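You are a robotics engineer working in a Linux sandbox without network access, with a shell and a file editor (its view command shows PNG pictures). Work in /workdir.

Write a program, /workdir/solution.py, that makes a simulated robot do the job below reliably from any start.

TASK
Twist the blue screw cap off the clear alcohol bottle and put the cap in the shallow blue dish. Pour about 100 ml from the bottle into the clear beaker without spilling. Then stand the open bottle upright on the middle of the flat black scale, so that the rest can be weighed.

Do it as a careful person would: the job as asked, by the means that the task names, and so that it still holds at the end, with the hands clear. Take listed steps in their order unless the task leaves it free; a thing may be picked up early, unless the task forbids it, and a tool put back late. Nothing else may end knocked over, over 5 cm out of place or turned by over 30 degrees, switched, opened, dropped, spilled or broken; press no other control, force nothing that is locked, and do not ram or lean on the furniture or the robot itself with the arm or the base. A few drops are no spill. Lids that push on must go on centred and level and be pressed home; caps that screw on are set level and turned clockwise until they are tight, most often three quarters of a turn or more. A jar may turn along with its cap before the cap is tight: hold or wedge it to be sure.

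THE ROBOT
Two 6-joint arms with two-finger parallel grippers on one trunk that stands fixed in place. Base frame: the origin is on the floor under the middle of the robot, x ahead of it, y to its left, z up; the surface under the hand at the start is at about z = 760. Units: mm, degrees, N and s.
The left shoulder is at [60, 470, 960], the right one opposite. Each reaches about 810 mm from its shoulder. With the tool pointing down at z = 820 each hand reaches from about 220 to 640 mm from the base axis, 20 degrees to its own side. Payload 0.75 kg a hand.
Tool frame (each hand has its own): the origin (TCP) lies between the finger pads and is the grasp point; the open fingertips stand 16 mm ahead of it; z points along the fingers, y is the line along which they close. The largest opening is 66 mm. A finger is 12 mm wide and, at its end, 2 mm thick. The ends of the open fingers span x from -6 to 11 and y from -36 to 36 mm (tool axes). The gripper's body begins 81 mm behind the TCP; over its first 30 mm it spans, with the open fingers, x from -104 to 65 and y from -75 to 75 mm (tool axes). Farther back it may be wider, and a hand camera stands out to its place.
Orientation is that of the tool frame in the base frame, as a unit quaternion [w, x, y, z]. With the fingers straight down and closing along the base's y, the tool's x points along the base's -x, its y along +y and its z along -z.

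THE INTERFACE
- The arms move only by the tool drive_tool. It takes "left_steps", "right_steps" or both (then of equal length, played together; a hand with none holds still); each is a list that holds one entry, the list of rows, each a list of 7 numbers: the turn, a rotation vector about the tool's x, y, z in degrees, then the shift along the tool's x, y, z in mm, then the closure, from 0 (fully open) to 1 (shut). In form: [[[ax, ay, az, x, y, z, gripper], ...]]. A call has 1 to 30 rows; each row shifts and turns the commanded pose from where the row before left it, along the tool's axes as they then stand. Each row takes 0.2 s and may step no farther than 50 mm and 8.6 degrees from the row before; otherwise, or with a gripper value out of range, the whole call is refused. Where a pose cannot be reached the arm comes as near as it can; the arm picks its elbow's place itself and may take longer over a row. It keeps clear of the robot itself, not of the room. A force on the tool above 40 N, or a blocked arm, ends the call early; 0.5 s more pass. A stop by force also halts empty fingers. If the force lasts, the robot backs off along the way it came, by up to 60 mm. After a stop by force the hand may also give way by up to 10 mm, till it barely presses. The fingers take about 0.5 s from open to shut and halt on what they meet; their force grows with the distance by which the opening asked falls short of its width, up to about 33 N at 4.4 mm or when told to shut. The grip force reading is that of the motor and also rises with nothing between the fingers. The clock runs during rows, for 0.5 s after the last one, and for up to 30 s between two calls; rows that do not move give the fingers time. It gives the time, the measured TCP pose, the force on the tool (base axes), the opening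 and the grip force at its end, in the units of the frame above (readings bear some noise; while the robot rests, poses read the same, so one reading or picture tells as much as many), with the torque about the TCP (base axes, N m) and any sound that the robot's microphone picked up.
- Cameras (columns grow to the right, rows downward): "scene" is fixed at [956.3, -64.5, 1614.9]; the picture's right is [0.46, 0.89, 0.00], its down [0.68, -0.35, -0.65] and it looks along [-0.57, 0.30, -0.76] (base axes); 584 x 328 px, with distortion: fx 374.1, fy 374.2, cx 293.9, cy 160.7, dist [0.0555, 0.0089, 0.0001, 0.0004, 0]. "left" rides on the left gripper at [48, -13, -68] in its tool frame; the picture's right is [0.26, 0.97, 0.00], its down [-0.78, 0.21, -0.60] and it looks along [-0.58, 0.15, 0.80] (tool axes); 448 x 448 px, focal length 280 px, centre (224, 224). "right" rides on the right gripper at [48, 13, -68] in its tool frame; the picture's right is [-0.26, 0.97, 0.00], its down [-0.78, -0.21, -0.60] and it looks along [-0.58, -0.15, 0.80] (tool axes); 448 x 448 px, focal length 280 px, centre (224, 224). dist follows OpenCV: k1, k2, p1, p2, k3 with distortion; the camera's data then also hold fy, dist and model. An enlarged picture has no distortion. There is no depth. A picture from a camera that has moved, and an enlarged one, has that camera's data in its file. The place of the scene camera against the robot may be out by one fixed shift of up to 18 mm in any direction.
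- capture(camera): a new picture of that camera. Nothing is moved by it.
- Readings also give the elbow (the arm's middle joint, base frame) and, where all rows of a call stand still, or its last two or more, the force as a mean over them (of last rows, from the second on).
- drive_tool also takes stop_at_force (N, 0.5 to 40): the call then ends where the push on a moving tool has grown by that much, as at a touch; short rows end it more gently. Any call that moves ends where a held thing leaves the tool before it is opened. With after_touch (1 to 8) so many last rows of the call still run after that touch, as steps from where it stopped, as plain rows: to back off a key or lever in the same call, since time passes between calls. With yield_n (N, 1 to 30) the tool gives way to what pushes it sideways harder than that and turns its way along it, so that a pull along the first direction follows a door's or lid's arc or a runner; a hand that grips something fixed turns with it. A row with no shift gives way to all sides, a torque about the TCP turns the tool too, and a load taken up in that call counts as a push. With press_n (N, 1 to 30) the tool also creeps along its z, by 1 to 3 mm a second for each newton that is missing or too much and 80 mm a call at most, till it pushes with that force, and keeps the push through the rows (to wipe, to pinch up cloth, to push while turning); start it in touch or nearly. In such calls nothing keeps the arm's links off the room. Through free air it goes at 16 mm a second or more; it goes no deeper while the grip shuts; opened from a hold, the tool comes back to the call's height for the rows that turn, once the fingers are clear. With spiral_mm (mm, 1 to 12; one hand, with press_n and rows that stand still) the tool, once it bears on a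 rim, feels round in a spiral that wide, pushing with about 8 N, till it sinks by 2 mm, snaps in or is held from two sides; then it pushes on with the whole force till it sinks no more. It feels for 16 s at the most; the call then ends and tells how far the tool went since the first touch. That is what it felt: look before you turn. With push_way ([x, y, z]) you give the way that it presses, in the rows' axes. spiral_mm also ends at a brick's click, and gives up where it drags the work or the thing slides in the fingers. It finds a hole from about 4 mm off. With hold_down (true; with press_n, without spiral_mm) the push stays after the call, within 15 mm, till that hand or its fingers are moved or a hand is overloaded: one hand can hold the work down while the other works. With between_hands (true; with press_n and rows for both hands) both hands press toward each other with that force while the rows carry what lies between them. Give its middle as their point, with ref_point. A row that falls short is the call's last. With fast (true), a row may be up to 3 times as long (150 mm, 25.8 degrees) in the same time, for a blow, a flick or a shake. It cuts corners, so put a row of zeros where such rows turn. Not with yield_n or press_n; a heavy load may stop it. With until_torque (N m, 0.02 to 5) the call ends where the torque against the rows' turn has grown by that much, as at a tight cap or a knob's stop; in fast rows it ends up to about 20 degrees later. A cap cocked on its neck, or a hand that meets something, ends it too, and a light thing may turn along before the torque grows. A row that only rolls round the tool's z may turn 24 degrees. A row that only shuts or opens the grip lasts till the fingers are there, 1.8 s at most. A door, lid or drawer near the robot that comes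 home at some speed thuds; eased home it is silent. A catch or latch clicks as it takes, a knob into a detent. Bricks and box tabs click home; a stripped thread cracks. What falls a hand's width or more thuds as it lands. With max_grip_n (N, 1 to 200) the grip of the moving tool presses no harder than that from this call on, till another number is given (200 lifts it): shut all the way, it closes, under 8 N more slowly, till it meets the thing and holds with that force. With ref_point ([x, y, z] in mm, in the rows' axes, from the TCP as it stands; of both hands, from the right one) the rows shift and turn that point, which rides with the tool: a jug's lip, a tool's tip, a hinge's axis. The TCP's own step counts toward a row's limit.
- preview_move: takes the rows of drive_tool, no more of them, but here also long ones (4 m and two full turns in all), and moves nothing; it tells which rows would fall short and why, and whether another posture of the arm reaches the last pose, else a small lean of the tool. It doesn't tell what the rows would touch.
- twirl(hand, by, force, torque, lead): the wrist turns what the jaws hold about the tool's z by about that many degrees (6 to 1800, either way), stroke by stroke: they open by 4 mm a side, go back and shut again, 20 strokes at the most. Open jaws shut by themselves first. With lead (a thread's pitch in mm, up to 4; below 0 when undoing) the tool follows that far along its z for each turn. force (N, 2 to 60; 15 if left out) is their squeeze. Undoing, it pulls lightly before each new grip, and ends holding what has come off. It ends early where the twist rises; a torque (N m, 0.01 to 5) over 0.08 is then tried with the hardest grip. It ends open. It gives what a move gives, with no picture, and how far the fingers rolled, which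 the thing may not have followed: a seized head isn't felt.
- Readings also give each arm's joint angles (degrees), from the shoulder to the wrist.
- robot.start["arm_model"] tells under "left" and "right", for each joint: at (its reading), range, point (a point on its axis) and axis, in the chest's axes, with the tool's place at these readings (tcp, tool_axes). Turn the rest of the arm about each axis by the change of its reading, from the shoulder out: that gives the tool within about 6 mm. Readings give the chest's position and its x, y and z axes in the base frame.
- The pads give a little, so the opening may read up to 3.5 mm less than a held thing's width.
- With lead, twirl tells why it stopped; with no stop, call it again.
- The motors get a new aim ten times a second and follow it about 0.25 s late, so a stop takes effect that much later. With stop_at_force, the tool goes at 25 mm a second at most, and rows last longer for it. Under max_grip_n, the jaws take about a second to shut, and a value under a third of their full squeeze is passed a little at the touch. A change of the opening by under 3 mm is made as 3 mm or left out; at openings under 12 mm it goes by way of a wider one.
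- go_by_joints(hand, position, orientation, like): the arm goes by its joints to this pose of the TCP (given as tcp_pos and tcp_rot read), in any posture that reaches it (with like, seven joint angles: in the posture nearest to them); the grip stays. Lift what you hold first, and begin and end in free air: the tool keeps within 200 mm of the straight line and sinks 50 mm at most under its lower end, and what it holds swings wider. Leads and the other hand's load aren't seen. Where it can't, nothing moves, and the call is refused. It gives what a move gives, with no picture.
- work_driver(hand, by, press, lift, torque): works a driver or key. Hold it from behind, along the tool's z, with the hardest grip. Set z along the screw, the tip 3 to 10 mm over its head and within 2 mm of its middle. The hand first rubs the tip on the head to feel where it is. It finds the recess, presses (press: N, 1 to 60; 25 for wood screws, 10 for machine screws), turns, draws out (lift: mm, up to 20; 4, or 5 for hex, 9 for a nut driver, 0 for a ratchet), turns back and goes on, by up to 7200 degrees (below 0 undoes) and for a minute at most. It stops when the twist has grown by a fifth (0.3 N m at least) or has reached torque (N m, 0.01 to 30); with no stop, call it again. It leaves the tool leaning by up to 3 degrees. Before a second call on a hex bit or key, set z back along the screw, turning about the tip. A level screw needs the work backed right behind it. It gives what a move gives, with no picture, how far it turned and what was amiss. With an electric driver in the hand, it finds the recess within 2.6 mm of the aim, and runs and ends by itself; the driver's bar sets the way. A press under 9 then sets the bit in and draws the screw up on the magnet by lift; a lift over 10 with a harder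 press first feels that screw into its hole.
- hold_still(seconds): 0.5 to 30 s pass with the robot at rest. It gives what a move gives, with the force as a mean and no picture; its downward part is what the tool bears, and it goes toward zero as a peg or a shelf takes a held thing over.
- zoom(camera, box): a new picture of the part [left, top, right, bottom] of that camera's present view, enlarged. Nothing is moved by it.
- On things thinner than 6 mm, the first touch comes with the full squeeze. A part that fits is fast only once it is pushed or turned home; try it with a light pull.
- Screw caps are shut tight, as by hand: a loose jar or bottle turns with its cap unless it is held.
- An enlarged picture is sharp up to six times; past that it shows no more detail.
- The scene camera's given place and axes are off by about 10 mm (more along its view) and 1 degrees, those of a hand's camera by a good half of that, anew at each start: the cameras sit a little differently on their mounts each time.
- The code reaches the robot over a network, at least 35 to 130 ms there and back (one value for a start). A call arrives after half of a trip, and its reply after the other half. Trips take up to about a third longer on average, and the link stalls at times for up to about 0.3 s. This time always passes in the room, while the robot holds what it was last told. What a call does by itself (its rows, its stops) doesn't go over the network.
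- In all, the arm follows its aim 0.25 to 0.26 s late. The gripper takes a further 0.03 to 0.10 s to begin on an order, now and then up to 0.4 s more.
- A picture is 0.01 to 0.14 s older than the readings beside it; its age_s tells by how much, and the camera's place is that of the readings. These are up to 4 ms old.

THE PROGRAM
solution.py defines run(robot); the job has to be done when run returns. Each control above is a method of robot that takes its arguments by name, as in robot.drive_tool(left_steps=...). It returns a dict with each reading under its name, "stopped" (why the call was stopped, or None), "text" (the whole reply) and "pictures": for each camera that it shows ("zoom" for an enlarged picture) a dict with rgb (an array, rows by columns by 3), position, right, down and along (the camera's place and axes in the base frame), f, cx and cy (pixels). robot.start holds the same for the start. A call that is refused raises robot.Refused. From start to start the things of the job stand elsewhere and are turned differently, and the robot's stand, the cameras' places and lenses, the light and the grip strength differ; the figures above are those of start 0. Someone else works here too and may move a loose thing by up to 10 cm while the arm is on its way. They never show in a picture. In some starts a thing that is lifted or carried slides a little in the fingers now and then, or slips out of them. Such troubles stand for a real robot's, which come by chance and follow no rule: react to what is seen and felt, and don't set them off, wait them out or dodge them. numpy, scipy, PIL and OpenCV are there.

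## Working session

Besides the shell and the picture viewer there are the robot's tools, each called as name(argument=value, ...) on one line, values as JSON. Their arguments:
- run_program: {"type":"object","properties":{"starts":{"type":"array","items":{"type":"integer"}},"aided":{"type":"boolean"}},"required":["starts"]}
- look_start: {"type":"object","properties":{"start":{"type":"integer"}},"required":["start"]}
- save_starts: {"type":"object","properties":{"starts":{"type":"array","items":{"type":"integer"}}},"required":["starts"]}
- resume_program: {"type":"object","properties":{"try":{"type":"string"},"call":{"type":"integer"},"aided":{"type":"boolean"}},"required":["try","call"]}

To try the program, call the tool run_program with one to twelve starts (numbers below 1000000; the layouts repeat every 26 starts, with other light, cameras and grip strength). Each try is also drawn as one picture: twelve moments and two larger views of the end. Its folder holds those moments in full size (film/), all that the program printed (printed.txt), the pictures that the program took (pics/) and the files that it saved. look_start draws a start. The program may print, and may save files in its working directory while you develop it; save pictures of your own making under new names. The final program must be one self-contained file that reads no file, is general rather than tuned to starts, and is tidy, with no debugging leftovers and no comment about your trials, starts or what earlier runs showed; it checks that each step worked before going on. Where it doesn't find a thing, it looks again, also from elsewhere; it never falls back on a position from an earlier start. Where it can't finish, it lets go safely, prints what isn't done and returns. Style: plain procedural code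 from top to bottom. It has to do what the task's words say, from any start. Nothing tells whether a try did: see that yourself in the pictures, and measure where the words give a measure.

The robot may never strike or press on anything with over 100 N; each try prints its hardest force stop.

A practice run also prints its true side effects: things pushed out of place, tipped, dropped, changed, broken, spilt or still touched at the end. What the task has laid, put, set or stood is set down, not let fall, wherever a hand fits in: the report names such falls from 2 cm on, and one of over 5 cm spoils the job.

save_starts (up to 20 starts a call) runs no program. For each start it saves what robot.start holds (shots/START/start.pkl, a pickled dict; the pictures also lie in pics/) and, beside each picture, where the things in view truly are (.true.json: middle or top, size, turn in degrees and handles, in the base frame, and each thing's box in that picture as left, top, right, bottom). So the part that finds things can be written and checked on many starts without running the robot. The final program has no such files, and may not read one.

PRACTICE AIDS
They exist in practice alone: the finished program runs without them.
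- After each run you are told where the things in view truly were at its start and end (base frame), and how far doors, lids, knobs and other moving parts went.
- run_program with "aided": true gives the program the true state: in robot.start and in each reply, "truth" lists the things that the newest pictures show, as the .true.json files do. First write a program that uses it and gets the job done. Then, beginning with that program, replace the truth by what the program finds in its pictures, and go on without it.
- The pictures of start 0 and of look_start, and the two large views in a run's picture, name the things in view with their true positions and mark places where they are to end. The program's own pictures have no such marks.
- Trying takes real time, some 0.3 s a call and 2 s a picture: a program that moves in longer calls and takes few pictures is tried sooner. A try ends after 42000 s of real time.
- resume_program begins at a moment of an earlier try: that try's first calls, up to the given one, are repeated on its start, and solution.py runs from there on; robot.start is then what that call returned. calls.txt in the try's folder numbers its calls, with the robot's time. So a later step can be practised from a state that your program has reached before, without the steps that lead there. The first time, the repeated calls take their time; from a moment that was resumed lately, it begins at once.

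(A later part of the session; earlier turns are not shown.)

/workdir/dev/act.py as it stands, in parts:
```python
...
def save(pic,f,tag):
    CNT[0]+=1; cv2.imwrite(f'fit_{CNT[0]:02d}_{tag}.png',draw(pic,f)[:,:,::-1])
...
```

View /tmp/last.png

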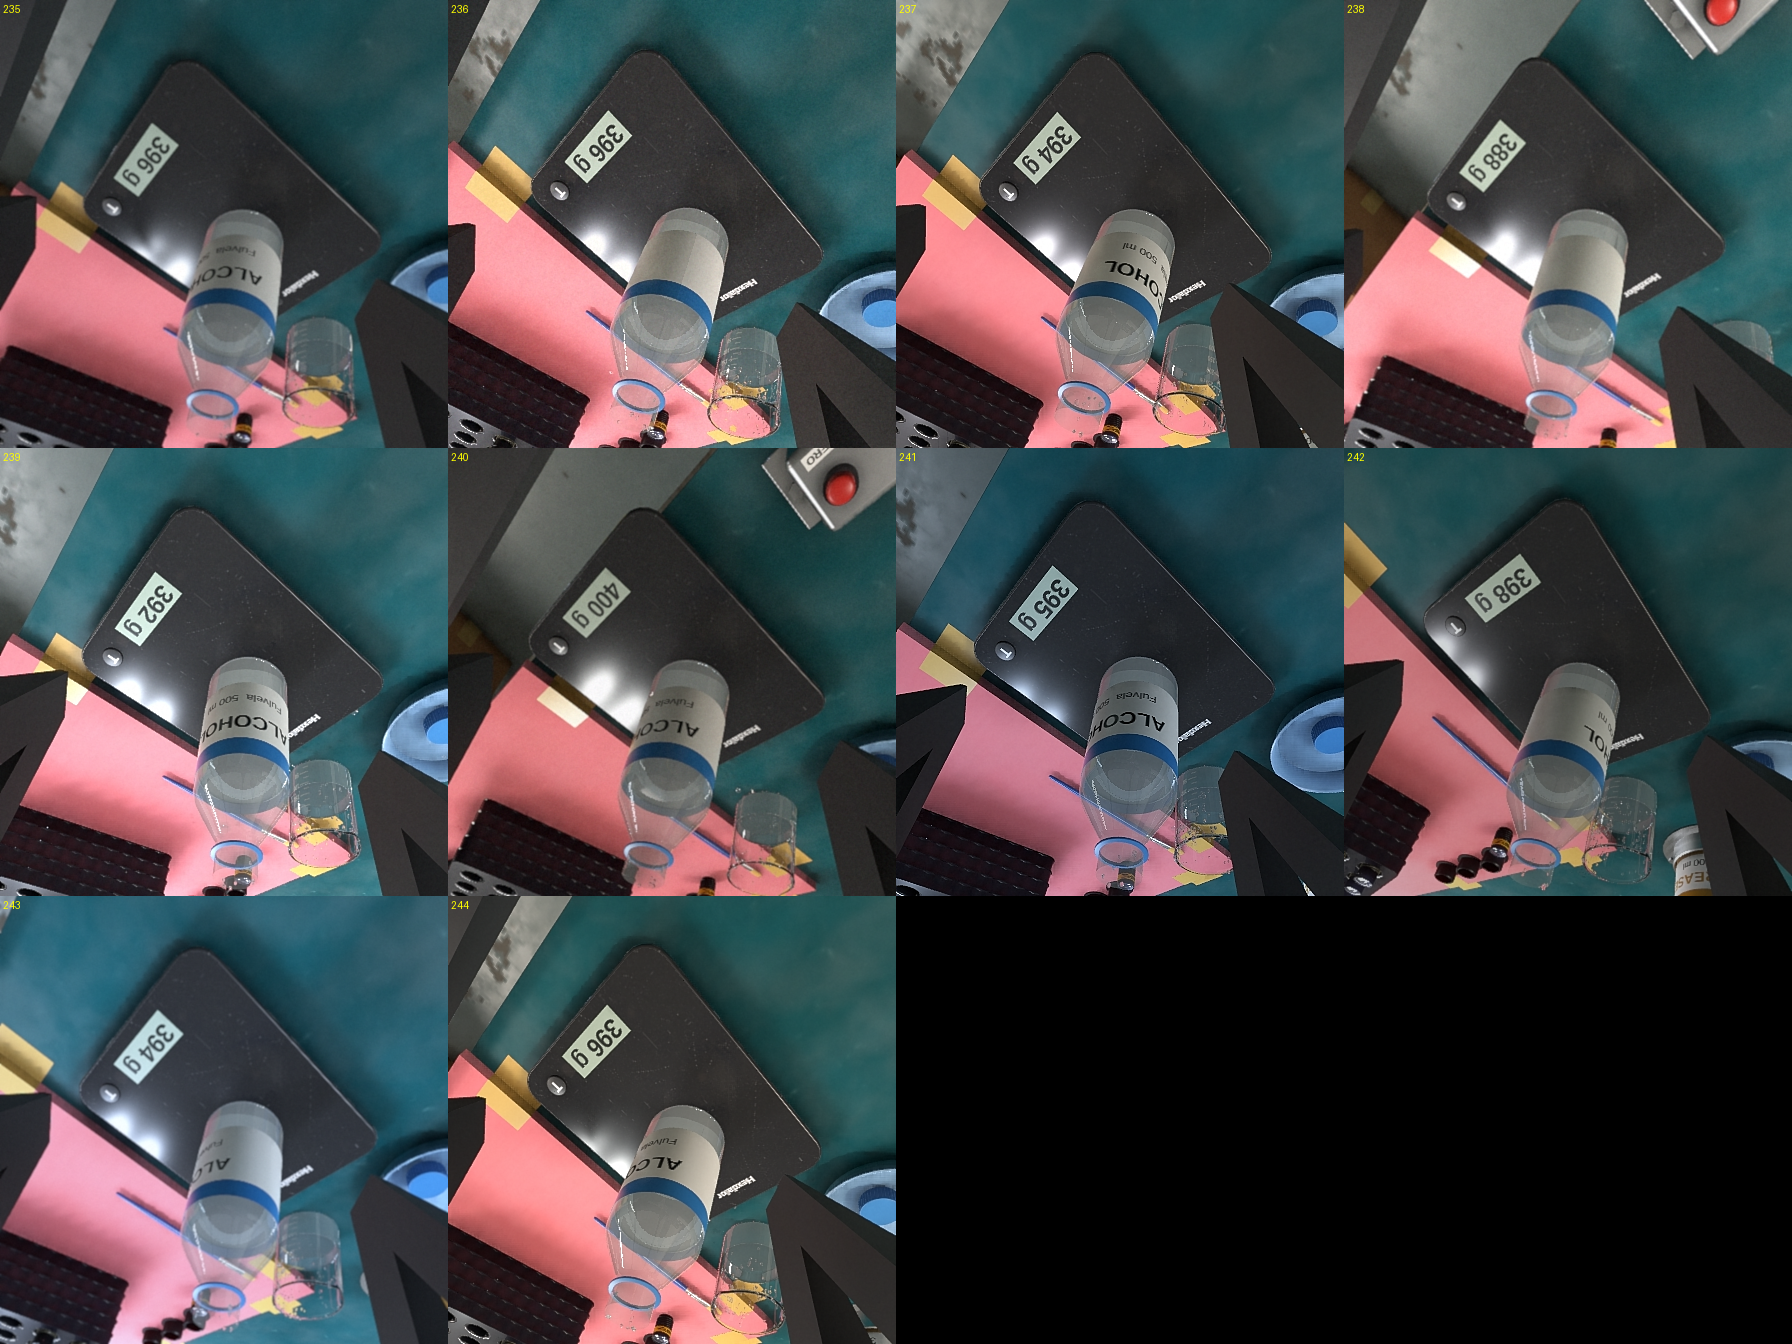

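View /tmp/ends.png

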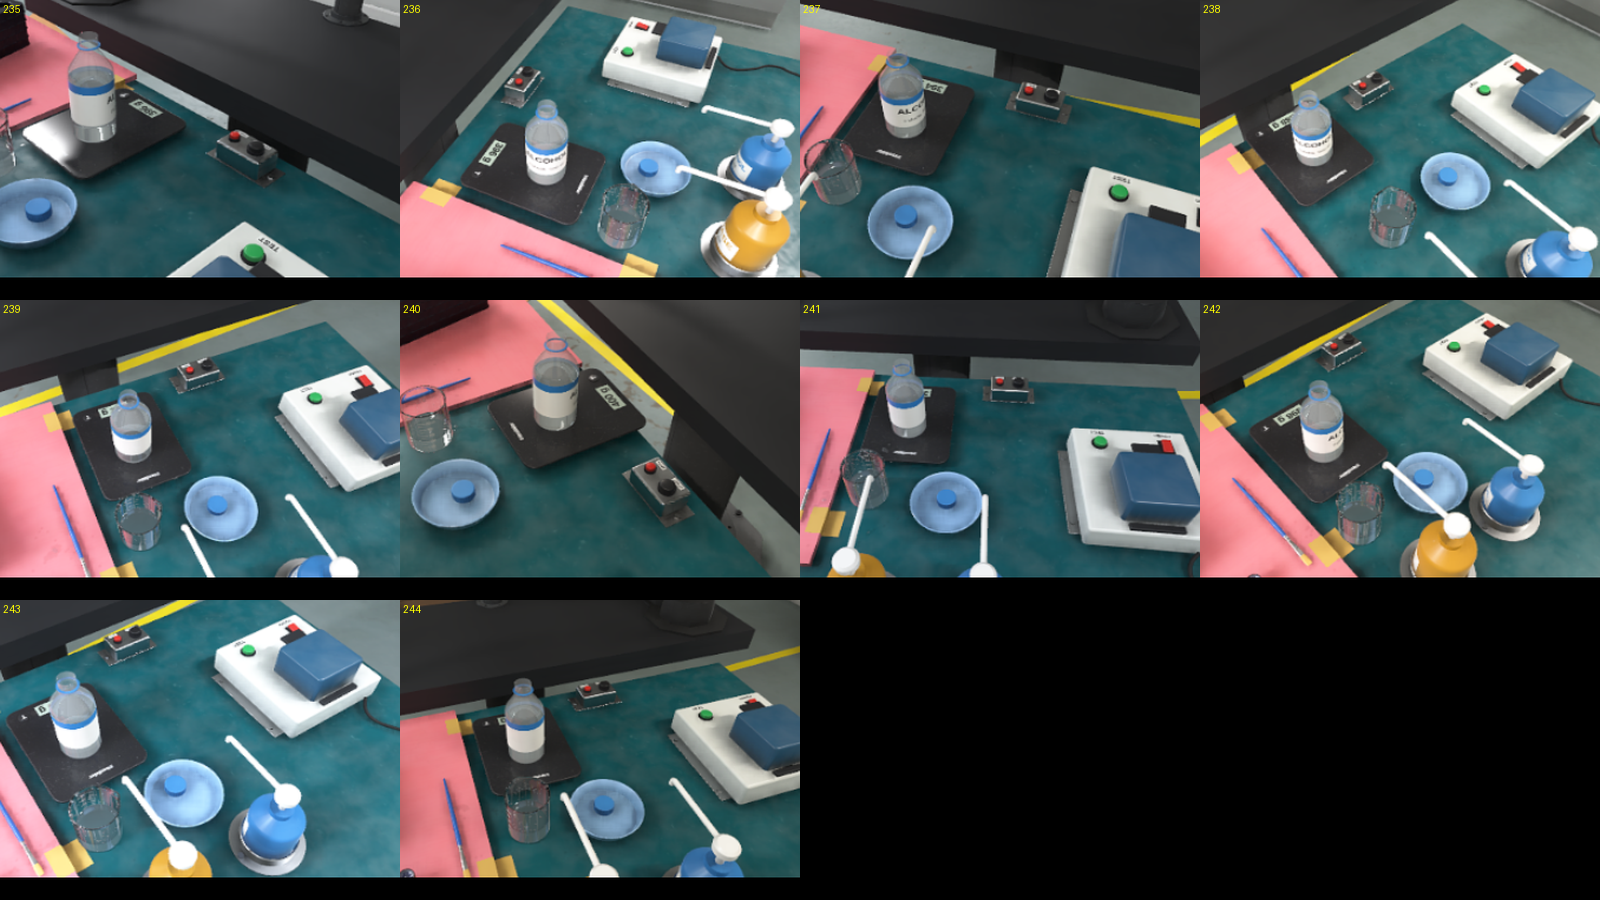

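```bash
cd /workdir && python3 - <<'E'
import glob
from PIL import Image, ImageDraw
W=Image.new('RGB',(1400,700))
for j,(s,box) in enumerate((('239',(270,230,410,370)),('240',(240,300,380,440)))):
    f=sorted(glob.glob(f'runs/049_start{s}/pics/*_zoom.png'))[-2]
    im=Image.open(f).convert('RGB').crop(box).resize((700,700),Image.LANCZOS); ImageDraw.Draw(im).text((3,3),s,fill=(255,255,0))
    W.paste(im,(700*j,0))
W.save('/tmp/specks.png')
E
cat runs/049_start*/printed.txt | sort | uniq -c; cmp solution.py runs/049_start244/solution.py && echo same; grep -nE 'open\(|pickle|imwrite|truth|\.json' solution.py
```

```text
      1 About 100 ml are in the beaker.
      2 About 101 ml are in the beaker.
      1 About 104 ml are in the beaker.
      1 About 112 ml are in the beaker.
      1 About 95 ml are in the beaker.
      1 About 96 ml are in the beaker.
      1 About 97 ml are in the beaker.
      2 About 99 ml are in the beaker.
     10 Done.
same
```

View /tmp/specks.png

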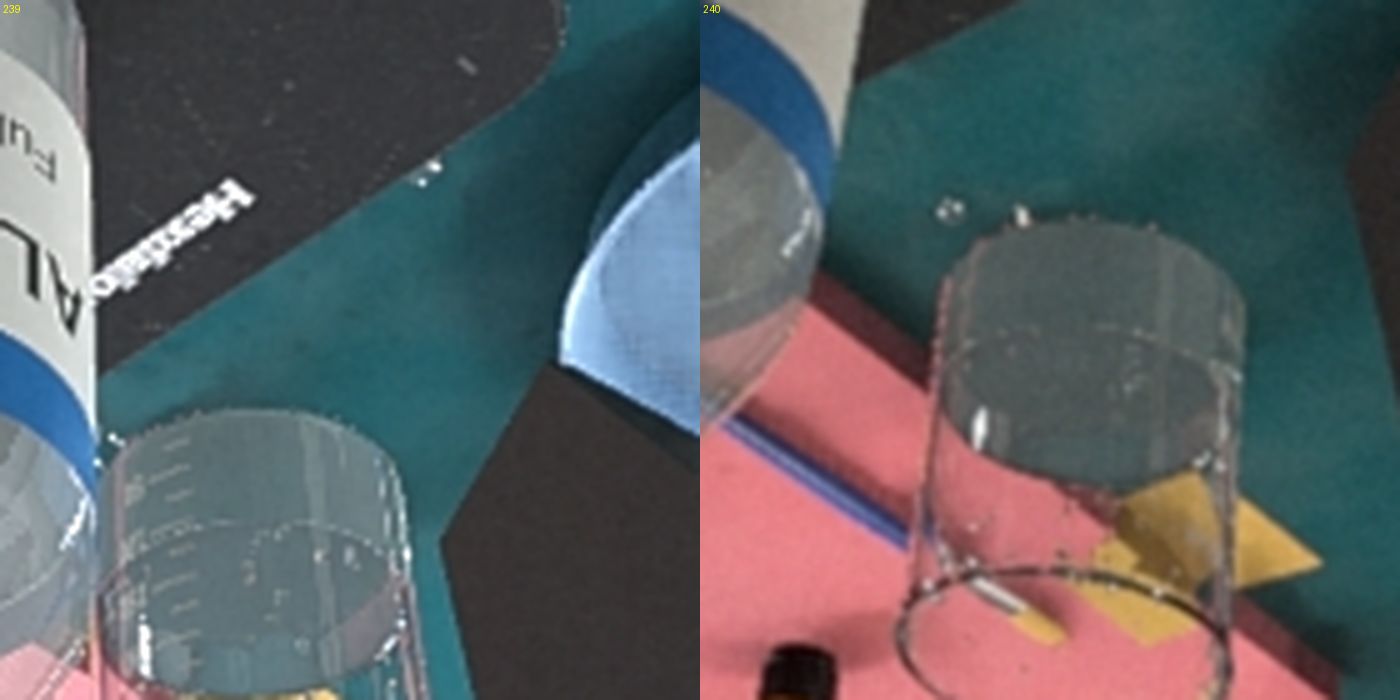

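run_program(starts=[245,246,247,248,249,250,251,252,253,254,255,256], aided=false)

```text
start 245: the program ran to its end; ended at 259 s after 217 calls; force stops 0; side effects: none; picture: runs/050_start245/film.png
truly, at the start (base frame, mm): alcohol bottle middle [355.0, 129.0, 854.0], turned -15.0 degrees; spare dish top [591.0, 20.0, 764.0], turned -90.0 degrees; lab beaker middle [571.0, -118.0, 807.0], turned -90.0 degrees; bench scale pan top [414.0, -70.0, 778.0], turned -90.0 degrees; lid middle [355.0, 129.0, 943.0], turned -15.0 degrees; count button middle [253.0, 148.0, 810.0], slid to -0.0 (shut 0.0, open 6.0); zero button middle [253.0, 108.0, 808.0], slid to -0.0 (shut 0.0, open 4.0); bench scale tare button middle [310.0, -125.0, 779.0], slid to -0.0 (shut 0.0, open 2.0); test button middle [430.0, 285.0, 828.0], slid to -0.0 (shut 0.0, open 4.0); bench scale middle [396.0, -70.0, 769.0], turned -90.0 degrees; tester hood middle [536.0, 340.0, 862.0], turned to -0.0 degrees (shut 0.0, open 100.0); tester power switch middle [430.0, 400.0, 825.0], turned to 0.0 degrees (shut 0.0, open 24.0); lens cleaning brush middle [500.0, -225.0, 776.0], turned 2.0 degrees; alcohol pump middle [704.0, 80.0, 918.0], slid to -0.0 (shut 0.0, open 13.0); spare blue dish middle [591.0, 20.0, 772.0], turned -90.0 degrees; greased lens barrel middle [442.0, -420.0, 872.0], turned -136.0 degrees
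truly, at the end (base frame, mm): alcohol bottle middle [417.0, -68.0, 872.0], turned -36.0 degrees; spare dish top [591.0, 20.0, 764.0], turned -90.0 degrees; lab beaker middle [571.0, -118.0, 807.0], turned -90.0 degrees; bench scale pan top [414.0, -70.0, 778.0], turned -90.0 degrees; greased lens barrel middle [452.0, -464.0, 872.0], turned -128.0 degrees; greased lens barrel middle [442.0, -420.0, 872.0], turned -136.0 degrees; greased lens barrel middle [462.0, -508.0, 872.0], turned -8.0 degrees; top blister tray middle [412.0, -497.0, 862.0], turned -77.0 degrees; greased lens barrel middle [497.0, -454.0, 872.0], turned -67.0 degrees; greased lens barrel middle [487.0, -410.0, 872.0], turned 154.0 degrees; greased lens barrel middle [507.0, -498.0, 872.0], turned -133.0 degrees; greased lens barrel middle [472.0, -552.0, 872.0], turned -137.0 degrees; stacked blister tray middle [412.0, -497.0, 842.0], turned -77.0 degrees; greased lens barrel middle [517.0, -542.0, 872.0], turned 8.0 degrees; stacked blister tray middle [412.0, -497.0, 822.0], turned -77.0 degrees; stacked blister tray middle [412.0, -497.0, 802.0], turned -77.0 degrees
truly, parts that move: count button slides from 0 (shut) to 6 (open) mm: -0 at the start, -0 to -0 on the way, -0 at the end; zero button slides from 0 (shut) to 4 (open) mm: -0 at the start, -0 to -0 on the way, -0 at the end; bench scale tare button slides from 0 (shut) to 2 (open) mm: -0 at the start, -0 to -0 on the way, -0 at the end; test button slides from 0 (shut) to 4 (open) mm: -0 at the start, -0 to -0 on the way, -0 at the end; tester hood turns from 0 (shut) to 100 (open) degrees: -0 at the start, -0 to -0 on the way, -0 at the end; tester power switch turns from 0 (shut) to 24 (open) degrees: 0 at the start, 0 to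 0 on the way, 0 at the end; alcohol pump slides from 0 (shut) to 13 (open) mm: -0 at the start, -0 to -0 on the way, -0 at the end; grease pump slides from 0 (shut) to 13 (open) mm: -0 at the start, -0 to -0 on the way, -0 at the end
About 98 ml are in the beaker.
Done.

start 246: the program ran to its end; ended at 286 s after 236 calls; force stops 0; side effects: none; picture: runs/050_start246/film.png
truly, at the start (base frame, mm): alcohol bottle middle [405.0, 62.0, 854.0], turned 135.0 degrees; spare dish top [596.0, -80.0, 764.0], turned -90.0 degrees; lab beaker middle [576.0, -218.0, 807.0], turned -90.0 degrees; bench scale pan top [419.0, -170.0, 778.0], turned -90.0 degrees; lid middle [405.0, 62.0, 943.0], turned 135.0 degrees; count button middle [253.0, 48.0, 810.0], slid to -0.0 (shut 0.0, open 6.0); zero button middle [253.0, 8.0, 808.0], slid to -0.0 (shut 0.0, open 4.0); test button middle [430.0, 185.0, 828.0], slid to -0.0 (shut 0.0, open 4.0); tester power switch middle [430.0, 300.0, 825.0], turned to 0.0 degrees (shut 0.0, open 24.0); tester hood middle [536.0, 240.0, 862.0], turned to -0.0 degrees (shut 0.0, open 100.0); bench scale tare button middle [315.0, -225.0, 779.0], slid to -0.0 (shut 0.0, open 2.0); bench scale middle [401.0, -170.0, 769.0], turned -90.0 degrees; lens cleaning brush middle [500.0, -325.0, 776.0], turned 2.0 degrees
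truly, at the end (base frame, mm): alcohol bottle middle [424.0, -172.0, 872.0], turned 107.0 degrees; spare dish top [596.0, -80.0, 764.0], turned -90.0 degrees; lab beaker middle [576.0, -218.0, 807.0], turned -90.0 degrees; bench scale pan top [419.0, -170.0, 778.0], turned -90.0 degrees; greased lens barrel middle [442.0, -520.0, 872.0], turned -136.0 degrees; greased lens barrel middle [487.0, -510.0, 872.0], turned 155.0 degrees; greased lens barrel middle [452.0, -564.0, 872.0], turned -128.0 degrees; greased lens barrel middle [497.0, -554.0, 872.0], turned -67.0 degrees; top blister tray middle [412.0, -596.0, 862.0], turned -77.0 degrees; greased lens barrel middle [462.0, -608.0, 872.0], turned -8.0 degrees; greased lens barrel middle [507.0, -598.0, 872.0], turned -133.0 degrees; stacked blister tray middle [412.0, -596.0, 842.0], turned -77.0 degrees; greased lens barrel middle [472.0, -652.0, 872.0], turned -137.0 degrees; greased lens barrel middle [517.0, -642.0, 872.0], turned 8.0 degrees; stacked blister tray middle [412.0, -596.0, 822.0], turned -77.0 degrees; tester power switch middle [430.0, 300.0, 825.0], turned to 0.0 degrees (shut 0.0, open 24.0)
truly, parts that move: count button slides from 0 (shut) to 6 (open) mm: -0 at the start, -0 to -0 on the way, -0 at the end; zero button slides from 0 (shut) to 4 (open) mm: -0 at the start, -0 to -0 on the way, -0 at the end; test button slides from 0 (shut) to 4 (open) mm: -0 at the start, -0 to -0 on the way, -0 at the end; tester power switch turns from 0 (shut) to 24 (open) degrees: 0 at the start, 0 to 0 on the way, 0 at the end; tester hood turns from 0 (shut) to 100 (open) degrees: -0 at the start, -0 to -0 on the way, -0 at the end; bench scale tare button slides from 0 (shut) to 2 (open) mm: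 -0 at the start, -0 to -0 on the way, -0 at the end; alcohol pump slides from 0 (shut) to 13 (open) mm: -0 at the start, -0 to -0 on the way, -0 at the end; grease pump slides from 0 (shut) to 13 (open) mm: -0 at the start, -0 to -0 on the way, -0 at the end
place_cap: the left arm did not get through (out of reach)
About 108 ml are in the beaker.
Done.

start 247: the program ran to its end; ended at 272 s after 228 calls; force stops 0; side effects: none; picture: runs/050_start247/film.png
truly, at the start (base frame, mm): alcohol bottle middle [493.0, 85.0, 854.0], turned -166.0 degrees; spare dish top [561.0, -49.0, 764.0], turned -90.0 degrees; lab beaker middle [581.0, -183.0, 807.0], turned -159.0 degrees; bench scale pan top [353.0, -120.0, 778.0], turned -90.0 degrees; bench scale middle [335.0, -120.0, 769.0], turned -90.0 degrees; bench scale tare button middle [249.0, -175.0, 779.0], slid to -0.0 (shut 0.0, open 2.0); lid middle [493.0, 85.0, 943.0], turned -166.0 degrees; zero button middle [303.0, 58.0, 808.0], slid to -0.0 (shut 0.0, open 4.0); count button middle [303.0, 98.0, 810.0], slid to -0.0 (shut 0.0, open 6.0); lens cleaning brush middle [550.0, -275.0, 776.0], turned 2.0 degrees; spare blue dish middle [561.0, -49.0, 772.0], turned -90.0 degrees; greased lens barrel middle [492.0, -470.0, 872.0], turned -136.0 degrees; greased lens barrel middle [537.0, -460.0, 872.0], turned 155.0 degrees; grease pump middle [751.0, -130.0, 938.0], slid to -0.0 (shut 0.0, open 13.0); greased lens barrel middle [502.0, -514.0, 872.0], turned -128.0 degrees; tester power switch middle [480.0, 350.0, 825.0], turned to 0.0 degrees (shut 0.0, open 24.0)
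truly, at the end (base frame, mm): alcohol bottle middle [355.0, -119.0, 872.0], turned 159.0 degrees; spare dish top [561.0, -49.0, 764.0], turned -90.0 degrees; lab beaker middle [581.0, -183.0, 807.0], turned -159.0 degrees; bench scale pan top [353.0, -120.0, 778.0], turned -90.0 degrees; greased lens barrel middle [492.0, -470.0, 872.0], turned -136.0 degrees; greased lens barrel middle [502.0, -514.0, 872.0], turned -128.0 degrees; top blister tray middle [462.0, -546.0, 862.0], turned -77.0 degrees; greased lens barrel middle [537.0, -460.0, 872.0], turned 155.0 degrees; greased lens barrel middle [512.0, -558.0, 872.0], turned -8.0 degrees; greased lens barrel middle [547.0, -504.0, 872.0], turned -67.0 degrees; stacked blister tray middle [462.0, -546.0, 842.0], turned -77.0 degrees; greased lens barrel middle [557.0, -548.0, 872.0], turned -133.0 degrees; greased lens barrel middle [522.0, -602.0, 872.0], turned -137.0 degrees; stacked blister tray middle [462.0, -546.0, 822.0], turned -77.0 degrees; greased lens barrel middle [567.0, -592.0, 872.0], turned 8.0 degrees; stacked blister tray middle [462.0, -546.0, 802.0], turned -77.0 degrees
truly, parts that move: bench scale tare button slides from 0 (shut) to 2 (open) mm: -0 at the start, -0 to -0 on the way, -0 at the end; zero button slides from 0 (shut) to 4 (open) mm: -0 at the start, -0 to -0 on the way, -0 at the end; count button slides from 0 (shut) to 6 (open) mm: -0 at the start, -0 to -0 on the way, -0 at the end; grease pump slides from 0 (shut) to 13 (open) mm: -0 at the start, -0 to -0 on the way, -0 at the end; tester power switch turns from 0 (shut) to 24 (open) degrees: 0 at the start, 0 to 0 on the way, 0 at the end; test button slides from 0 (shut) to 4 (open) mm: -0 at the start, -0 to -0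 on the way, -0 at the end; tester hood turns from 0 (shut) to 100 (open) degrees: -0 at the start, -0 to -0 on the way, -0 at the end; alcohol pump slides from 0 (shut) to 13 (open) mm: -0 at the start, -0 to -0 on the way, -0 at the end
About 103 ml are in the beaker.
Done.

start 248: the program ran to its end; ended at 266 s after 224 calls; force stops 0; side effects: none; picture: runs/050_start248/film.png
truly, at the start (base frame, mm): alcohol bottle middle [322.0, 240.0, 854.0], turned -8.0 degrees; spare dish top [520.0, 103.0, 764.0], turned -90.0 degrees; lab beaker middle [527.0, -71.0, 807.0], turned 5.0 degrees; bench scale pan top [343.0, 13.0, 778.0], turned -90.0 degrees; lid middle [322.0, 240.0, 943.0], turned -8.0 degrees; bench scale tare button middle [239.0, -42.0, 779.0], slid to -0.0 (shut 0.0, open 2.0); bench scale middle [325.0, 13.0, 769.0], turned -90.0 degrees; zero button middle [253.0, 158.0, 808.0], slid to -0.0 (shut 0.0, open 4.0); test button middle [430.0, 335.0, 828.0], slid to -0.0 (shut 0.0, open 4.0); count button middle [253.0, 198.0, 810.0], slid to -0.0 (shut 0.0, open 6.0); tester hood middle [536.0, 390.0, 862.0], turned to -0.0 degrees (shut 0.0, open 100.0); tester power switch middle [430.0, 450.0, 825.0], turned to 0.0 degrees (shut 0.0, open 24.0); spare blue dish middle [520.0, 103.0, 772.0], turned -90.0 degrees; lens cleaning brush middle [500.0, -175.0, 776.0], turned 2.0 degrees; grease pump middle [701.0, -30.0, 938.0], slid to -0.0 (shut 0.0, open 13.0); alcohol pump middle [704.0, 130.0, 918.0], slid to -0.0 (shut 0.0, open 13.0)
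truly, at the end (base frame, mm): alcohol bottle middle [346.0, 14.0, 872.0], turned -32.0 degrees; spare dish top [520.0, 103.0, 764.0], turned -90.0 degrees; lab beaker middle [527.0, -71.0, 807.0], turned 5.0 degrees; greased lens barrel middle [462.0, -458.0, 872.0], turned -8.0 degrees; greased lens barrel middle [452.0, -414.0, 872.0], turned -128.0 degrees; top blister tray middle [412.0, -447.0, 862.0], turned -77.0 degrees; greased lens barrel middle [472.0, -502.0, 872.0], turned -137.0 degrees; greased lens barrel middle [442.0, -370.0, 872.0], turned -136.0 degrees; greased lens barrel middle [507.0, -448.0, 872.0], turned -133.0 degrees; greased lens barrel middle [497.0, -404.0, 872.0], turned -67.0 degrees; greased lens barrel middle [517.0, -492.0, 872.0], turned 8.0 degrees; stacked blister tray middle [412.0, -447.0, 842.0], turned -77.0 degrees; greased lens barrel middle [487.0, -360.0, 872.0], turned 154.0 degrees; tester power switch middle [430.0, 450.0, 825.0], turned to 0.0 degrees (shut 0.0, open 24.0); tester hood middle [536.0, 390.0, 862.0], turned to -0.0 degrees (shut 0.0, open 100.0); stacked blister tray middle [412.0, -447.0, 822.0], turned -77.0 degrees
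truly, parts that move: bench scale tare button slides from 0 (shut) to 2 (open) mm: -0 at the start, -0 to -0 on the way, -0 at the end; zero button slides from 0 (shut) to 4 (open) mm: -0 at the start, -0 to -0 on the way, -0 at the end; test button slides from 0 (shut) to 4 (open) mm: -0 at the start, -0 to -0 on the way, -0 at the end; count button slides from 0 (shut) to 6 (open) mm: -0 at the start, -0 to -0 on the way, -0 at the end; tester hood turns from 0 (shut) to 100 (open) degrees: -0 at the start, -0 to -0 on the way, -0 at the end; tester power switch turns from 0 (shut) to 24 (open) degrees: 0 at the start, 0 to 0 on the way, 0 at the end; grease pump slides from 0 (shut) to 13 (open) mm: -0 at the start, -0 to -0 on the way, -0 at the end; alcohol pump slides from 0 (shut) to 13 (open) mm: -0 at the start, -0 to -0 on the way, -0 at the end
About 100 ml are in the beaker.
Done.

start 249: the program ran to its end; ended at 246 s after 217 calls; force stops 0; side effects: none; picture: runs/050_start249/film.png
truly, at the start (base frame, mm): alcohol bottle middle [318.0, 120.0, 854.0], turned 16.0 degrees; spare dish top [543.0, 20.0, 764.0], turned -90.0 degrees; lab beaker middle [532.0, -133.0, 807.0], turned -61.0 degrees; bench scale pan top [366.0, -70.0, 778.0], turned -90.0 degrees; lid middle [318.0, 120.0, 943.0], turned 16.0 degrees; count button middle [253.0, 148.0, 810.0], slid to -0.0 (shut 0.0, open 6.0); zero button middle [253.0, 108.0, 808.0], slid to -0.0 (shut 0.0, open 4.0); test button middle [430.0, 285.0, 828.0], slid to -0.0 (shut 0.0, open 4.0); bench scale tare button middle [262.0, -125.0, 779.0], slid to -0.0 (shut 0.0, open 2.0); bench scale middle [348.0, -70.0, 769.0], turned -90.0 degrees; tester hood middle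 [536.0, 340.0, 862.0], turned to -0.0 degrees (shut 0.0, open 100.0); spare blue dish middle [543.0, 20.0, 772.0], turned -90.0 degrees; lens cleaning brush middle [500.0, -225.0, 776.0], turned 2.0 degrees; greased lens barrel middle [442.0, -420.0, 872.0], turned -136.0 degrees; alcohol pump middle [704.0, 80.0, 918.0], slid to -0.0 (shut 0.0, open 13.0); greased lens barrel middle [487.0, -410.0, 872.0], turned 154.0 degrees
truly, at the end (base frame, mm): alcohol bottle middle [368.0, -72.0, 872.0], turned -1.0 degrees; spare dish top [543.0, 20.0, 764.0], turned -90.0 degrees; lab beaker middle [532.0, -133.0, 807.0], turned -61.0 degrees; greased lens barrel middle [452.0, -464.0, 872.0], turned -128.0 degrees; greased lens barrel middle [442.0, -420.0, 872.0], turned -136.0 degrees; greased lens barrel middle [462.0, -508.0, 872.0], turned -8.0 degrees; top blister tray middle [412.0, -497.0, 862.0], turned -77.0 degrees; greased lens barrel middle [497.0, -454.0, 872.0], turned -67.0 degrees; greased lens barrel middle [487.0, -410.0, 872.0], turned 154.0 degrees; greased lens barrel middle [472.0, -552.0, 872.0], turned -137.0 degrees; greased lens barrel middle [507.0, -498.0, 872.0], turned -133.0 degrees; stacked blister tray middle [412.0, -497.0, 842.0], turned -77.0 degrees; greased lens barrel middle [517.0, -542.0, 872.0], turned 8.0 degrees; stacked blister tray middle [412.0, -497.0, 822.0], turned -77.0 degrees; stacked blister tray middle [412.0, -497.0, 802.0], turned -77.0 degrees; tester hood middle [536.0, 340.0, 862.0], turned to -0.0 degrees (shut 0.0, open 100.0)
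truly, parts that move: count button slides from 0 (shut) to 6 (open) mm: -0 at the start, -0 to -0 on the way, -0 at the end; zero button slides from 0 (shut) to 4 (open) mm: -0 at the start, -0 to -0 on the way, -0 at the end; test button slides from 0 (shut) to 4 (open) mm: -0 at the start, -0 to -0 on the way, -0 at the end; bench scale tare button slides from 0 (shut) to 2 (open) mm: -0 at the start, -0 to -0 on the way, -0 at the end; tester hood turns from 0 (shut) to 100 (open) degrees: -0 at the start, -0 to -0 on the way, -0 at the end; alcohol pump slides from 0 (shut) to 13 (open) mm: -0 at the start, -0 to -0 on the way, -0 at the end; tester power switch turns from 0 (shut) to 24 (open) degrees: 0 at the start, 0 to 0 on the way, 0 at the end; grease pump slides from 0 (shut) to 13 (open) mm: -0 at the start, -0 to -0 on the way, -0 at the end
About 99 ml are in the beaker.
Done.

start 250: the program ran to its end; ended at 255 s after 226 calls; force stops 0; side effects: none; picture: runs/050_start250/film.png
truly, at the start (base frame, mm): alcohol bottle middle [352.0, 199.0, 854.0], turned -14.0 degrees; spare dish top [572.0, 20.0, 764.0], turned -90.0 degrees; lab beaker middle [552.0, -118.0, 807.0], turned -90.0 degrees; bench scale pan top [395.0, -70.0, 778.0], turned -90.0 degrees; lid middle [352.0, 199.0, 943.0], turned -14.0 degrees; bench scale tare button middle [291.0, -125.0, 779.0], slid to -0.0 (shut 0.0, open 2.0); test button middle [430.0, 285.0, 828.0], slid to -0.0 (shut 0.0, open 4.0); bench scale middle [377.0, -70.0, 769.0], turned -90.0 degrees; count button middle [253.0, 148.0, 810.0], slid to -0.0 (shut 0.0, open 6.0); tester hood middle [536.0, 340.0, 862.0], turned to -0.0 degrees (shut 0.0, open 100.0); tester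 power switch middle [430.0, 400.0, 825.0], turned to 0.0 degrees (shut 0.0, open 24.0); lens cleaning brush middle [500.0, -225.0, 776.0], turned 2.0 degrees; greased lens barrel middle [442.0, -420.0, 872.0], turned -136.0 degrees; greased lens barrel middle [487.0, -410.0, 872.0], turned 154.0 degrees; spare blue dish middle [572.0, 20.0, 772.0], turned -90.0 degrees; grease pump middle [701.0, -80.0, 938.0], slid to -0.0 (shut 0.0, open 13.0)
truly, at the end (base frame, mm): alcohol bottle middle [399.0, -71.0, 872.0], turned -46.0 degrees; spare dish top [572.0, 19.0, 764.0], turned -91.0 degrees; lab beaker middle [552.0, -118.0, 807.0], turned -90.0 degrees; greased lens barrel middle [452.0, -464.0, 872.0], turned -128.0 degrees; greased lens barrel middle [442.0, -420.0, 872.0], turned -136.0 degrees; greased lens barrel middle [462.0, -508.0, 872.0], turned -8.0 degrees; top blister tray middle [412.0, -497.0, 862.0], turned -77.0 degrees; greased lens barrel middle [497.0, -454.0, 872.0], turned -67.0 degrees; greased lens barrel middle [487.0, -410.0, 872.0], turned 154.0 degrees; greased lens barrel middle [507.0, -498.0, 872.0], turned -133.0 degrees; greased lens barrel middle [472.0, -552.0, 872.0], turned -137.0 degrees; stacked blister tray middle [412.0, -497.0, 842.0], turned -77.0 degrees; greased lens barrel middle [517.0, -542.0, 872.0], turned 8.0 degrees; stacked blister tray middle [412.0, -497.0, 822.0], turned -77.0 degrees; tester hood middle [536.0, 340.0, 862.0], turned to -0.0 degrees (shut 0.0, open 100.0); stacked blister tray middle [412.0, -497.0, 802.0], turned -77.0 degrees
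truly, parts that move: bench scale tare button slides from 0 (shut) to 2 (open) mm: -0 at the start, -0 to -0 on the way, -0 at the end; test button slides from 0 (shut) to 4 (open) mm: -0 at the start, -0 to -0 on the way, -0 at the end; count button slides from 0 (shut) to 6 (open) mm: -0 at the start, -0 to -0 on the way, -0 at the end; tester hood turns from 0 (shut) to 100 (open) degrees: -0 at the start, -0 to -0 on the way, -0 at the end; tester power switch turns from 0 (shut) to 24 (open) degrees: 0 at the start, 0 to 0 on the way, 0 at the end; grease pump slides from 0 (shut) to 13 (open) mm: -0 at the start, -0 to -0 on the way, -0 at the end; zero button slides from 0 (shut) to 4 (open) mm: -0 at the start, -0 to -0 on the way, -0 at the end; alcohol pump slides from 0 (shut) to 13 (open) mm: -0 at the start, -0 to -0 on the way, -0 at the end
About 99 ml are in the beaker.
Done.

start 251: the program ran to its end; ended at 252 s after 222 calls; force stops 0; side effects: none; picture: runs/050_start251/film.png
truly, at the start (base frame, mm): alcohol bottle middle [335.0, 106.0, 854.0], turned 125.0 degrees; spare dish top [514.0, 113.0, 764.0], turned 135.0 degrees; lab beaker middle [529.0, -118.0, 807.0], turned -90.0 degrees; bench scale pan top [372.0, -70.0, 778.0], turned -90.0 degrees; lid middle [335.0, 106.0, 943.0], turned 125.0 degrees; count button middle [253.0, 148.0, 810.0], slid to -0.0 (shut 0.0, open 6.0); zero button middle [253.0, 108.0, 808.0], slid to -0.0 (shut 0.0, open 4.0); bench scale tare button middle [268.0, -125.0, 779.0], slid to -0.0 (shut 0.0, open 2.0); bench scale middle [354.0, -70.0, 769.0], turned -90.0 degrees; test button middle [430.0, 285.0, 828.0], slid to -0.0 (shut 0.0, open 4.0); lens cleaning brush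 middle [500.0, -225.0, 776.0], turned 2.0 degrees; spare blue dish middle [514.0, 113.0, 772.0], turned 135.0 degrees; tester hood middle [536.0, 340.0, 862.0], turned to -0.0 degrees (shut 0.0, open 100.0); tester power switch middle [430.0, 400.0, 825.0], turned to 0.0 degrees (shut 0.0, open 24.0); grease pump middle [701.0, -80.0, 938.0], slid to -0.0 (shut 0.0, open 13.0); greased lens barrel middle [442.0, -420.0, 872.0], turned -136.0 degrees
truly, at the end (base frame, mm): alcohol bottle middle [375.0, -69.0, 872.0], turned 103.0 degrees; spare dish top [514.0, 113.0, 764.0], turned 135.0 degrees; lab beaker middle [529.0, -118.0, 807.0], turned -90.0 degrees; greased lens barrel middle [452.0, -464.0, 872.0], turned -128.0 degrees; greased lens barrel middle [442.0, -420.0, 872.0], turned -136.0 degrees; greased lens barrel middle [462.0, -508.0, 872.0], turned -8.0 degrees; top blister tray middle [412.0, -496.0, 862.0], turned -77.0 degrees; greased lens barrel middle [497.0, -454.0, 872.0], turned -67.0 degrees; greased lens barrel middle [487.0, -410.0, 872.0], turned 155.0 degrees; greased lens barrel middle [472.0, -552.0, 872.0], turned -137.0 degrees; greased lens barrel middle [507.0, -498.0, 872.0], turned -133.0 degrees; stacked blister tray middle [412.0, -496.0, 842.0], turned -77.0 degrees; greased lens barrel middle [517.0, -542.0, 872.0], turned 8.0 degrees; stacked blister tray middle [412.0, -496.0, 822.0], turned -77.0 degrees; tester power switch middle [430.0, 400.0, 825.0], turned to 0.0 degrees (shut 0.0, open 24.0); tester hood middle [536.0, 340.0, 862.0], turned to -0.0 degrees (shut 0.0, open 100.0)
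truly, parts that move: count button slides from 0 (shut) to 6 (open) mm: -0 at the start, -0 to -0 on the way, -0 at the end; zero button slides from 0 (shut) to 4 (open) mm: -0 at the start, -0 to -0 on the way, -0 at the end; bench scale tare button slides from 0 (shut) to 2 (open) mm: -0 at the start, -0 to -0 on the way, -0 at the end; test button slides from 0 (shut) to 4 (open) mm: -0 at the start, -0 to -0 on the way, -0 at the end; tester hood turns from 0 (shut) to 100 (open) degrees: -0 at the start, -0 to -0 on the way, -0 at the end; tester power switch turns from 0 (shut) to 24 (open) degrees: 0 at the start, 0 to 0 on the way, 0 at the end; grease pump slides from 0 (shut) to 13 (open) mm: -0 at the start, -0 to -0 on the way, -0 at the end; alcohol pump slides from 0 (shut) to 13 (open) mm: -0 at the start, -0 to -0 on the way, -0 at the end
About 97 ml are in the beaker.
Done.

start 252: the program ran to its end; ended at 269 s after 220 calls; force stops 0; side effects: none; picture: runs/050_start252/film.png
truly, at the start (base frame, mm): alcohol bottle middle [366.0, 131.0, 854.0], turned -38.0 degrees; spare dish top [575.0, 88.0, 764.0], turned 95.0 degrees; lab beaker middle [568.0, -54.0, 807.0], turned -1.0 degrees; bench scale pan top [363.0, -20.0, 778.0], turned -90.0 degrees; lid middle [366.0, 131.0, 943.0], turned -38.0 degrees; count button middle [303.0, 198.0, 810.0], slid to -0.0 (shut 0.0, open 6.0); zero button middle [303.0, 158.0, 808.0], slid to -0.0 (shut 0.0, open 4.0); bench scale tare button middle [259.0, -75.0, 779.0], slid to -0.0 (shut 0.0, open 2.0); bench scale middle [345.0, -20.0, 769.0], turned -90.0 degrees; test button middle [480.0, 335.0, 828.0], slid to -0.0 (shut 0.0, open 4.0); spare blue dish middle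 [575.0, 88.0, 772.0], turned 95.0 degrees; tester hood middle [586.0, 390.0, 862.0], turned to -0.0 degrees (shut 0.0, open 100.0); lens cleaning brush middle [550.0, -175.0, 776.0], turned 2.0 degrees; greased lens barrel middle [492.0, -370.0, 872.0], turned -136.0 degrees; greased lens barrel middle [537.0, -360.0, 872.0], turned 154.0 degrees
truly, at the end (base frame, mm): alcohol bottle middle [365.0, -18.0, 872.0], turned -53.0 degrees; spare dish top [575.0, 88.0, 764.0], turned 95.0 degrees; lab beaker middle [568.0, -54.0, 807.0], turned -1.0 degrees; bench scale pan top [363.0, -20.0, 778.0], turned -90.0 degrees; top blister tray middle [462.0, -447.0, 862.0], turned -77.0 degrees; greased lens barrel middle [512.0, -458.0, 872.0], turned -8.0 degrees; greased lens barrel middle [502.0, -414.0, 872.0], turned -128.0 degrees; greased lens barrel middle [522.0, -502.0, 872.0], turned -137.0 degrees; greased lens barrel middle [492.0, -370.0, 872.0], turned -136.0 degrees; stacked blister tray middle [462.0, -447.0, 842.0], turned -77.0 degrees; greased lens barrel middle [557.0, -448.0, 872.0], turned -133.0 degrees; greased lens barrel middle [547.0, -404.0, 872.0], turned -67.0 degrees; greased lens barrel middle [567.0, -492.0, 872.0], turned 8.0 degrees; greased lens barrel middle [537.0, -360.0, 872.0], turned 154.0 degrees; stacked blister tray middle [462.0, -447.0, 822.0], turned -77.0 degrees; tester hood middle [586.0, 390.0, 862.0], turned to -0.0 degrees (shut 0.0, open 100.0)
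truly, parts that move: count button slides from 0 (shut) to 6 (open) mm: -0 at the start, -0 to -0 on the way, -0 at the end; zero button slides from 0 (shut) to 4 (open) mm: -0 at the start, -0 to -0 on the way, -0 at the end; bench scale tare button slides from 0 (shut) to 2 (open) mm: -0 at the start, -0 to -0 on the way, -0 at the end; test button slides from 0 (shut) to 4 (open) mm: -0 at the start, -0 to -0 on the way, -0 at the end; tester hood turns from 0 (shut) to 100 (open) degrees: -0 at the start, -0 to -0 on the way, -0 at the end; alcohol pump slides from 0 (shut) to 13 (open) mm: -0 at the start, -0 to -0 on the way, -0 at the end; grease pump slides from 0 (shut) to 13 (open) mm: -0 at the start, -0 to -0 on the way, -0 at the end
About 99 ml are in the beaker.
Done.

start 253: the program ran to its end; ended at 258 s after 223 calls; force stops 0; side effects: none; picture: runs/050_start253/film.png
truly, at the start (base frame, mm): alcohol bottle middle [402.0, 31.0, 854.0], turned 41.0 degrees; spare dish top [616.0, -80.0, 764.0], turned -90.0 degrees; lab beaker middle [596.0, -218.0, 807.0], turned -90.0 degrees; bench scale pan top [439.0, -170.0, 778.0], turned -90.0 degrees; lid middle [402.0, 31.0, 943.0], turned 41.0 degrees; count button middle [253.0, 48.0, 810.0], slid to -0.0 (shut 0.0, open 6.0); zero button middle [253.0, 8.0, 808.0], slid to -0.0 (shut 0.0, open 4.0); test button middle [430.0, 185.0, 828.0], slid to -0.0 (shut 0.0, open 4.0); tester power switch middle [430.0, 300.0, 825.0], turned to 0.0 degrees (shut 0.0, open 24.0); tester hood middle [536.0, 240.0, 862.0], turned to -0.0 degrees (shut 0.0, open 100.0); bench scale tare button middle [335.0, -225.0, 779.0], slid to -0.0 (shut 0.0, open 2.0); bench scale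 middle [421.0, -170.0, 769.0], turned -90.0 degrees; lens cleaning brush middle [500.0, -325.0, 776.0], turned 2.0 degrees; greased lens barrel middle [442.0, -520.0, 872.0], turned -136.0 degrees
truly, at the end (base frame, mm): alcohol bottle middle [440.0, -168.0, 872.0], turned 9.0 degrees; spare dish top [613.0, -79.0, 764.0], turned -90.0 degrees; lab beaker middle [596.0, -218.0, 807.0], turned -90.0 degrees; bench scale pan top [439.0, -170.0, 778.0], turned -90.0 degrees; greased lens barrel middle [442.0, -520.0, 872.0], turned -136.0 degrees; greased lens barrel middle [487.0, -510.0, 872.0], turned 155.0 degrees; greased lens barrel middle [452.0, -564.0, 872.0], turned -128.0 degrees; greased lens barrel middle [497.0, -554.0, 872.0], turned -67.0 degrees; top blister tray middle [412.0, -596.0, 862.0], turned -77.0 degrees; greased lens barrel middle [462.0, -608.0, 872.0], turned -8.0 degrees; greased lens barrel middle [507.0, -598.0, 872.0], turned -133.0 degrees; stacked blister tray middle [412.0, -596.0, 842.0], turned -77.0 degrees; greased lens barrel middle [472.0, -652.0, 872.0], turned -137.0 degrees; greased lens barrel middle [517.0, -642.0, 872.0], turned 8.0 degrees; stacked blister tray middle [412.0, -596.0, 822.0], turned -77.0 degrees; tester power switch middle [430.0, 300.0, 825.0], turned to 0.0 degrees (shut 0.0, open 24.0)
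truly, parts that move: count button slides from 0 (shut) to 6 (open) mm: -0 at the start, -0 to -0 on the way, -0 at the end; zero button slides from 0 (shut) to 4 (open) mm: -0 at the start, -0 to -0 on the way, -0 at the end; test button slides from 0 (shut) to 4 (open) mm: -0 at the start, -0 to -0 on the way, -0 at the end; tester power switch turns from 0 (shut) to 24 (open) degrees: 0 at the start, 0 to 0 on the way, 0 at the end; tester hood turns from 0 (shut) to 100 (open) degrees: -0 at the start, -0 to -0 on the way, -0 at the end; bench scale tare button slides from 0 (shut) to 2 (open) mm: -0 at the start, -0 to -0 on the way, -0 at the end; alcohol pump slides from 0 (shut) to 13 (open) mm: -0 at the start, -0 to -0 on the way, -0 at the end; grease pump slides from 0 (shut) to 13 (open) mm: -0 at the start, -0 to -0 on the way, -0 at the end
About 100 ml are in the beaker.
Done.

start 254: the program ran to its end; ended at 248 s after 224 calls; force stops 0; side effects: none; picture: runs/050_start254/film.png
truly, at the start (base frame, mm): alcohol bottle middle [332.0, 96.0, 854.0], turned -71.0 degrees; spare dish top [522.0, 48.0, 764.0], turned 49.0 degrees; lab beaker middle [512.0, -98.0, 807.0], turned -100.0 degrees; bench scale pan top [310.0, -70.0, 778.0], turned -90.0 degrees; lid middle [332.0, 96.0, 943.0], turned -71.0 degrees; greased lens barrel middle [452.0, -464.0, 872.0], turned -128.0 degrees; greased lens barrel middle [442.0, -420.0, 872.0], turned -136.0 degrees; top blister tray middle [412.0, -496.0, 862.0], turned -77.0 degrees; greased lens barrel middle [462.0, -508.0, 872.0], turned -8.0 degrees; greased lens barrel middle [497.0, -454.0, 872.0], turned -67.0 degrees; greased lens barrel middle [487.0, -410.0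, 872.0], turned 155.0 degrees; greased lens barrel middle [472.0, -552.0, 872.0], turned -137.0 degrees; stacked blister tray middle [412.0, -496.0, 842.0], turned -77.0 degrees; greased lens barrel middle [507.0, -498.0, 872.0], turned -133.0 degrees; greased lens barrel middle [517.0, -542.0, 872.0], turned 8.0 degrees; stacked blister tray middle [412.0, -496.0, 822.0], turned -77.0 degrees
truly, at the end (base frame, mm): alcohol bottle middle [312.0, -69.0, 872.0], turned -81.0 degrees; spare dish top [522.0, 48.0, 764.0], turned 49.0 degrees; lab beaker middle [512.0, -98.0, 807.0], turned -100.0 degrees; bench scale pan top [310.0, -70.0, 778.0], turned -90.0 degrees; greased lens barrel middle [452.0, -464.0, 872.0], turned -128.0 degrees; greased lens barrel middle [442.0, -420.0, 872.0], turned -136.0 degrees; greased lens barrel middle [462.0, -508.0, 872.0], turned -8.0 degrees; top blister tray middle [412.0, -496.0, 862.0], turned -77.0 degrees; greased lens barrel middle [497.0, -454.0, 872.0], turned -67.0 degrees; greased lens barrel middle [487.0, -410.0, 872.0], turned 155.0 degrees; greased lens barrel middle [472.0, -552.0, 872.0], turned -137.0 degrees; greased lens barrel middle [507.0, -498.0, 872.0], turned -133.0 degrees; stacked blister tray middle [412.0, -496.0, 842.0], turned -77.0 degrees; greased lens barrel middle [517.0, -542.0, 872.0], turned 8.0 degrees; stacked blister tray middle [412.0, -496.0, 822.0], turned -77.0 degrees; tester power switch middle [430.0, 400.0, 825.0], turned to 0.0 degrees (shut 0.0, open 24.0)
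truly, parts that move: count button slides from 0 (shut) to 6 (open) mm: -0 at the start, -0 to -0 on the way, -0 at the end; tester power switch turns from 0 (shut) to 24 (open) degrees: 0 at the start, 0 to 0 on the way, 0 at the end; zero button slides from 0 (shut) to 4 (open) mm: -0 at the start, -0 to -0 on the way, -0 at the end; test button slides from 0 (shut) to 4 (open) mm: -0 at the start, -0 to -0 on the way, -0 at the end; bench scale tare button slides from 0 (shut) to 2 (open) mm: -0 at the start, -0 to -0 on the way, -0 at the end; tester hood turns from 0 (shut) to 100 (open) degrees: -0 at the start, -0 to -0 on the way, -0 at the end; alcohol pump slides from 0 (shut) to 13 (open) mm: -0 at the start, -0 to -0 on the way, -0 at the end; grease pump slides from 0 (shut) to 13 (open) mm: -0 at the start, -0 to -0 on the way, -0 at the end
About 106 ml are in the beaker.
Done.

start 255: the program ran to its end; ended at 253 s after 217 calls; force stops 0; side effects: none; picture: runs/050_start255/film.png
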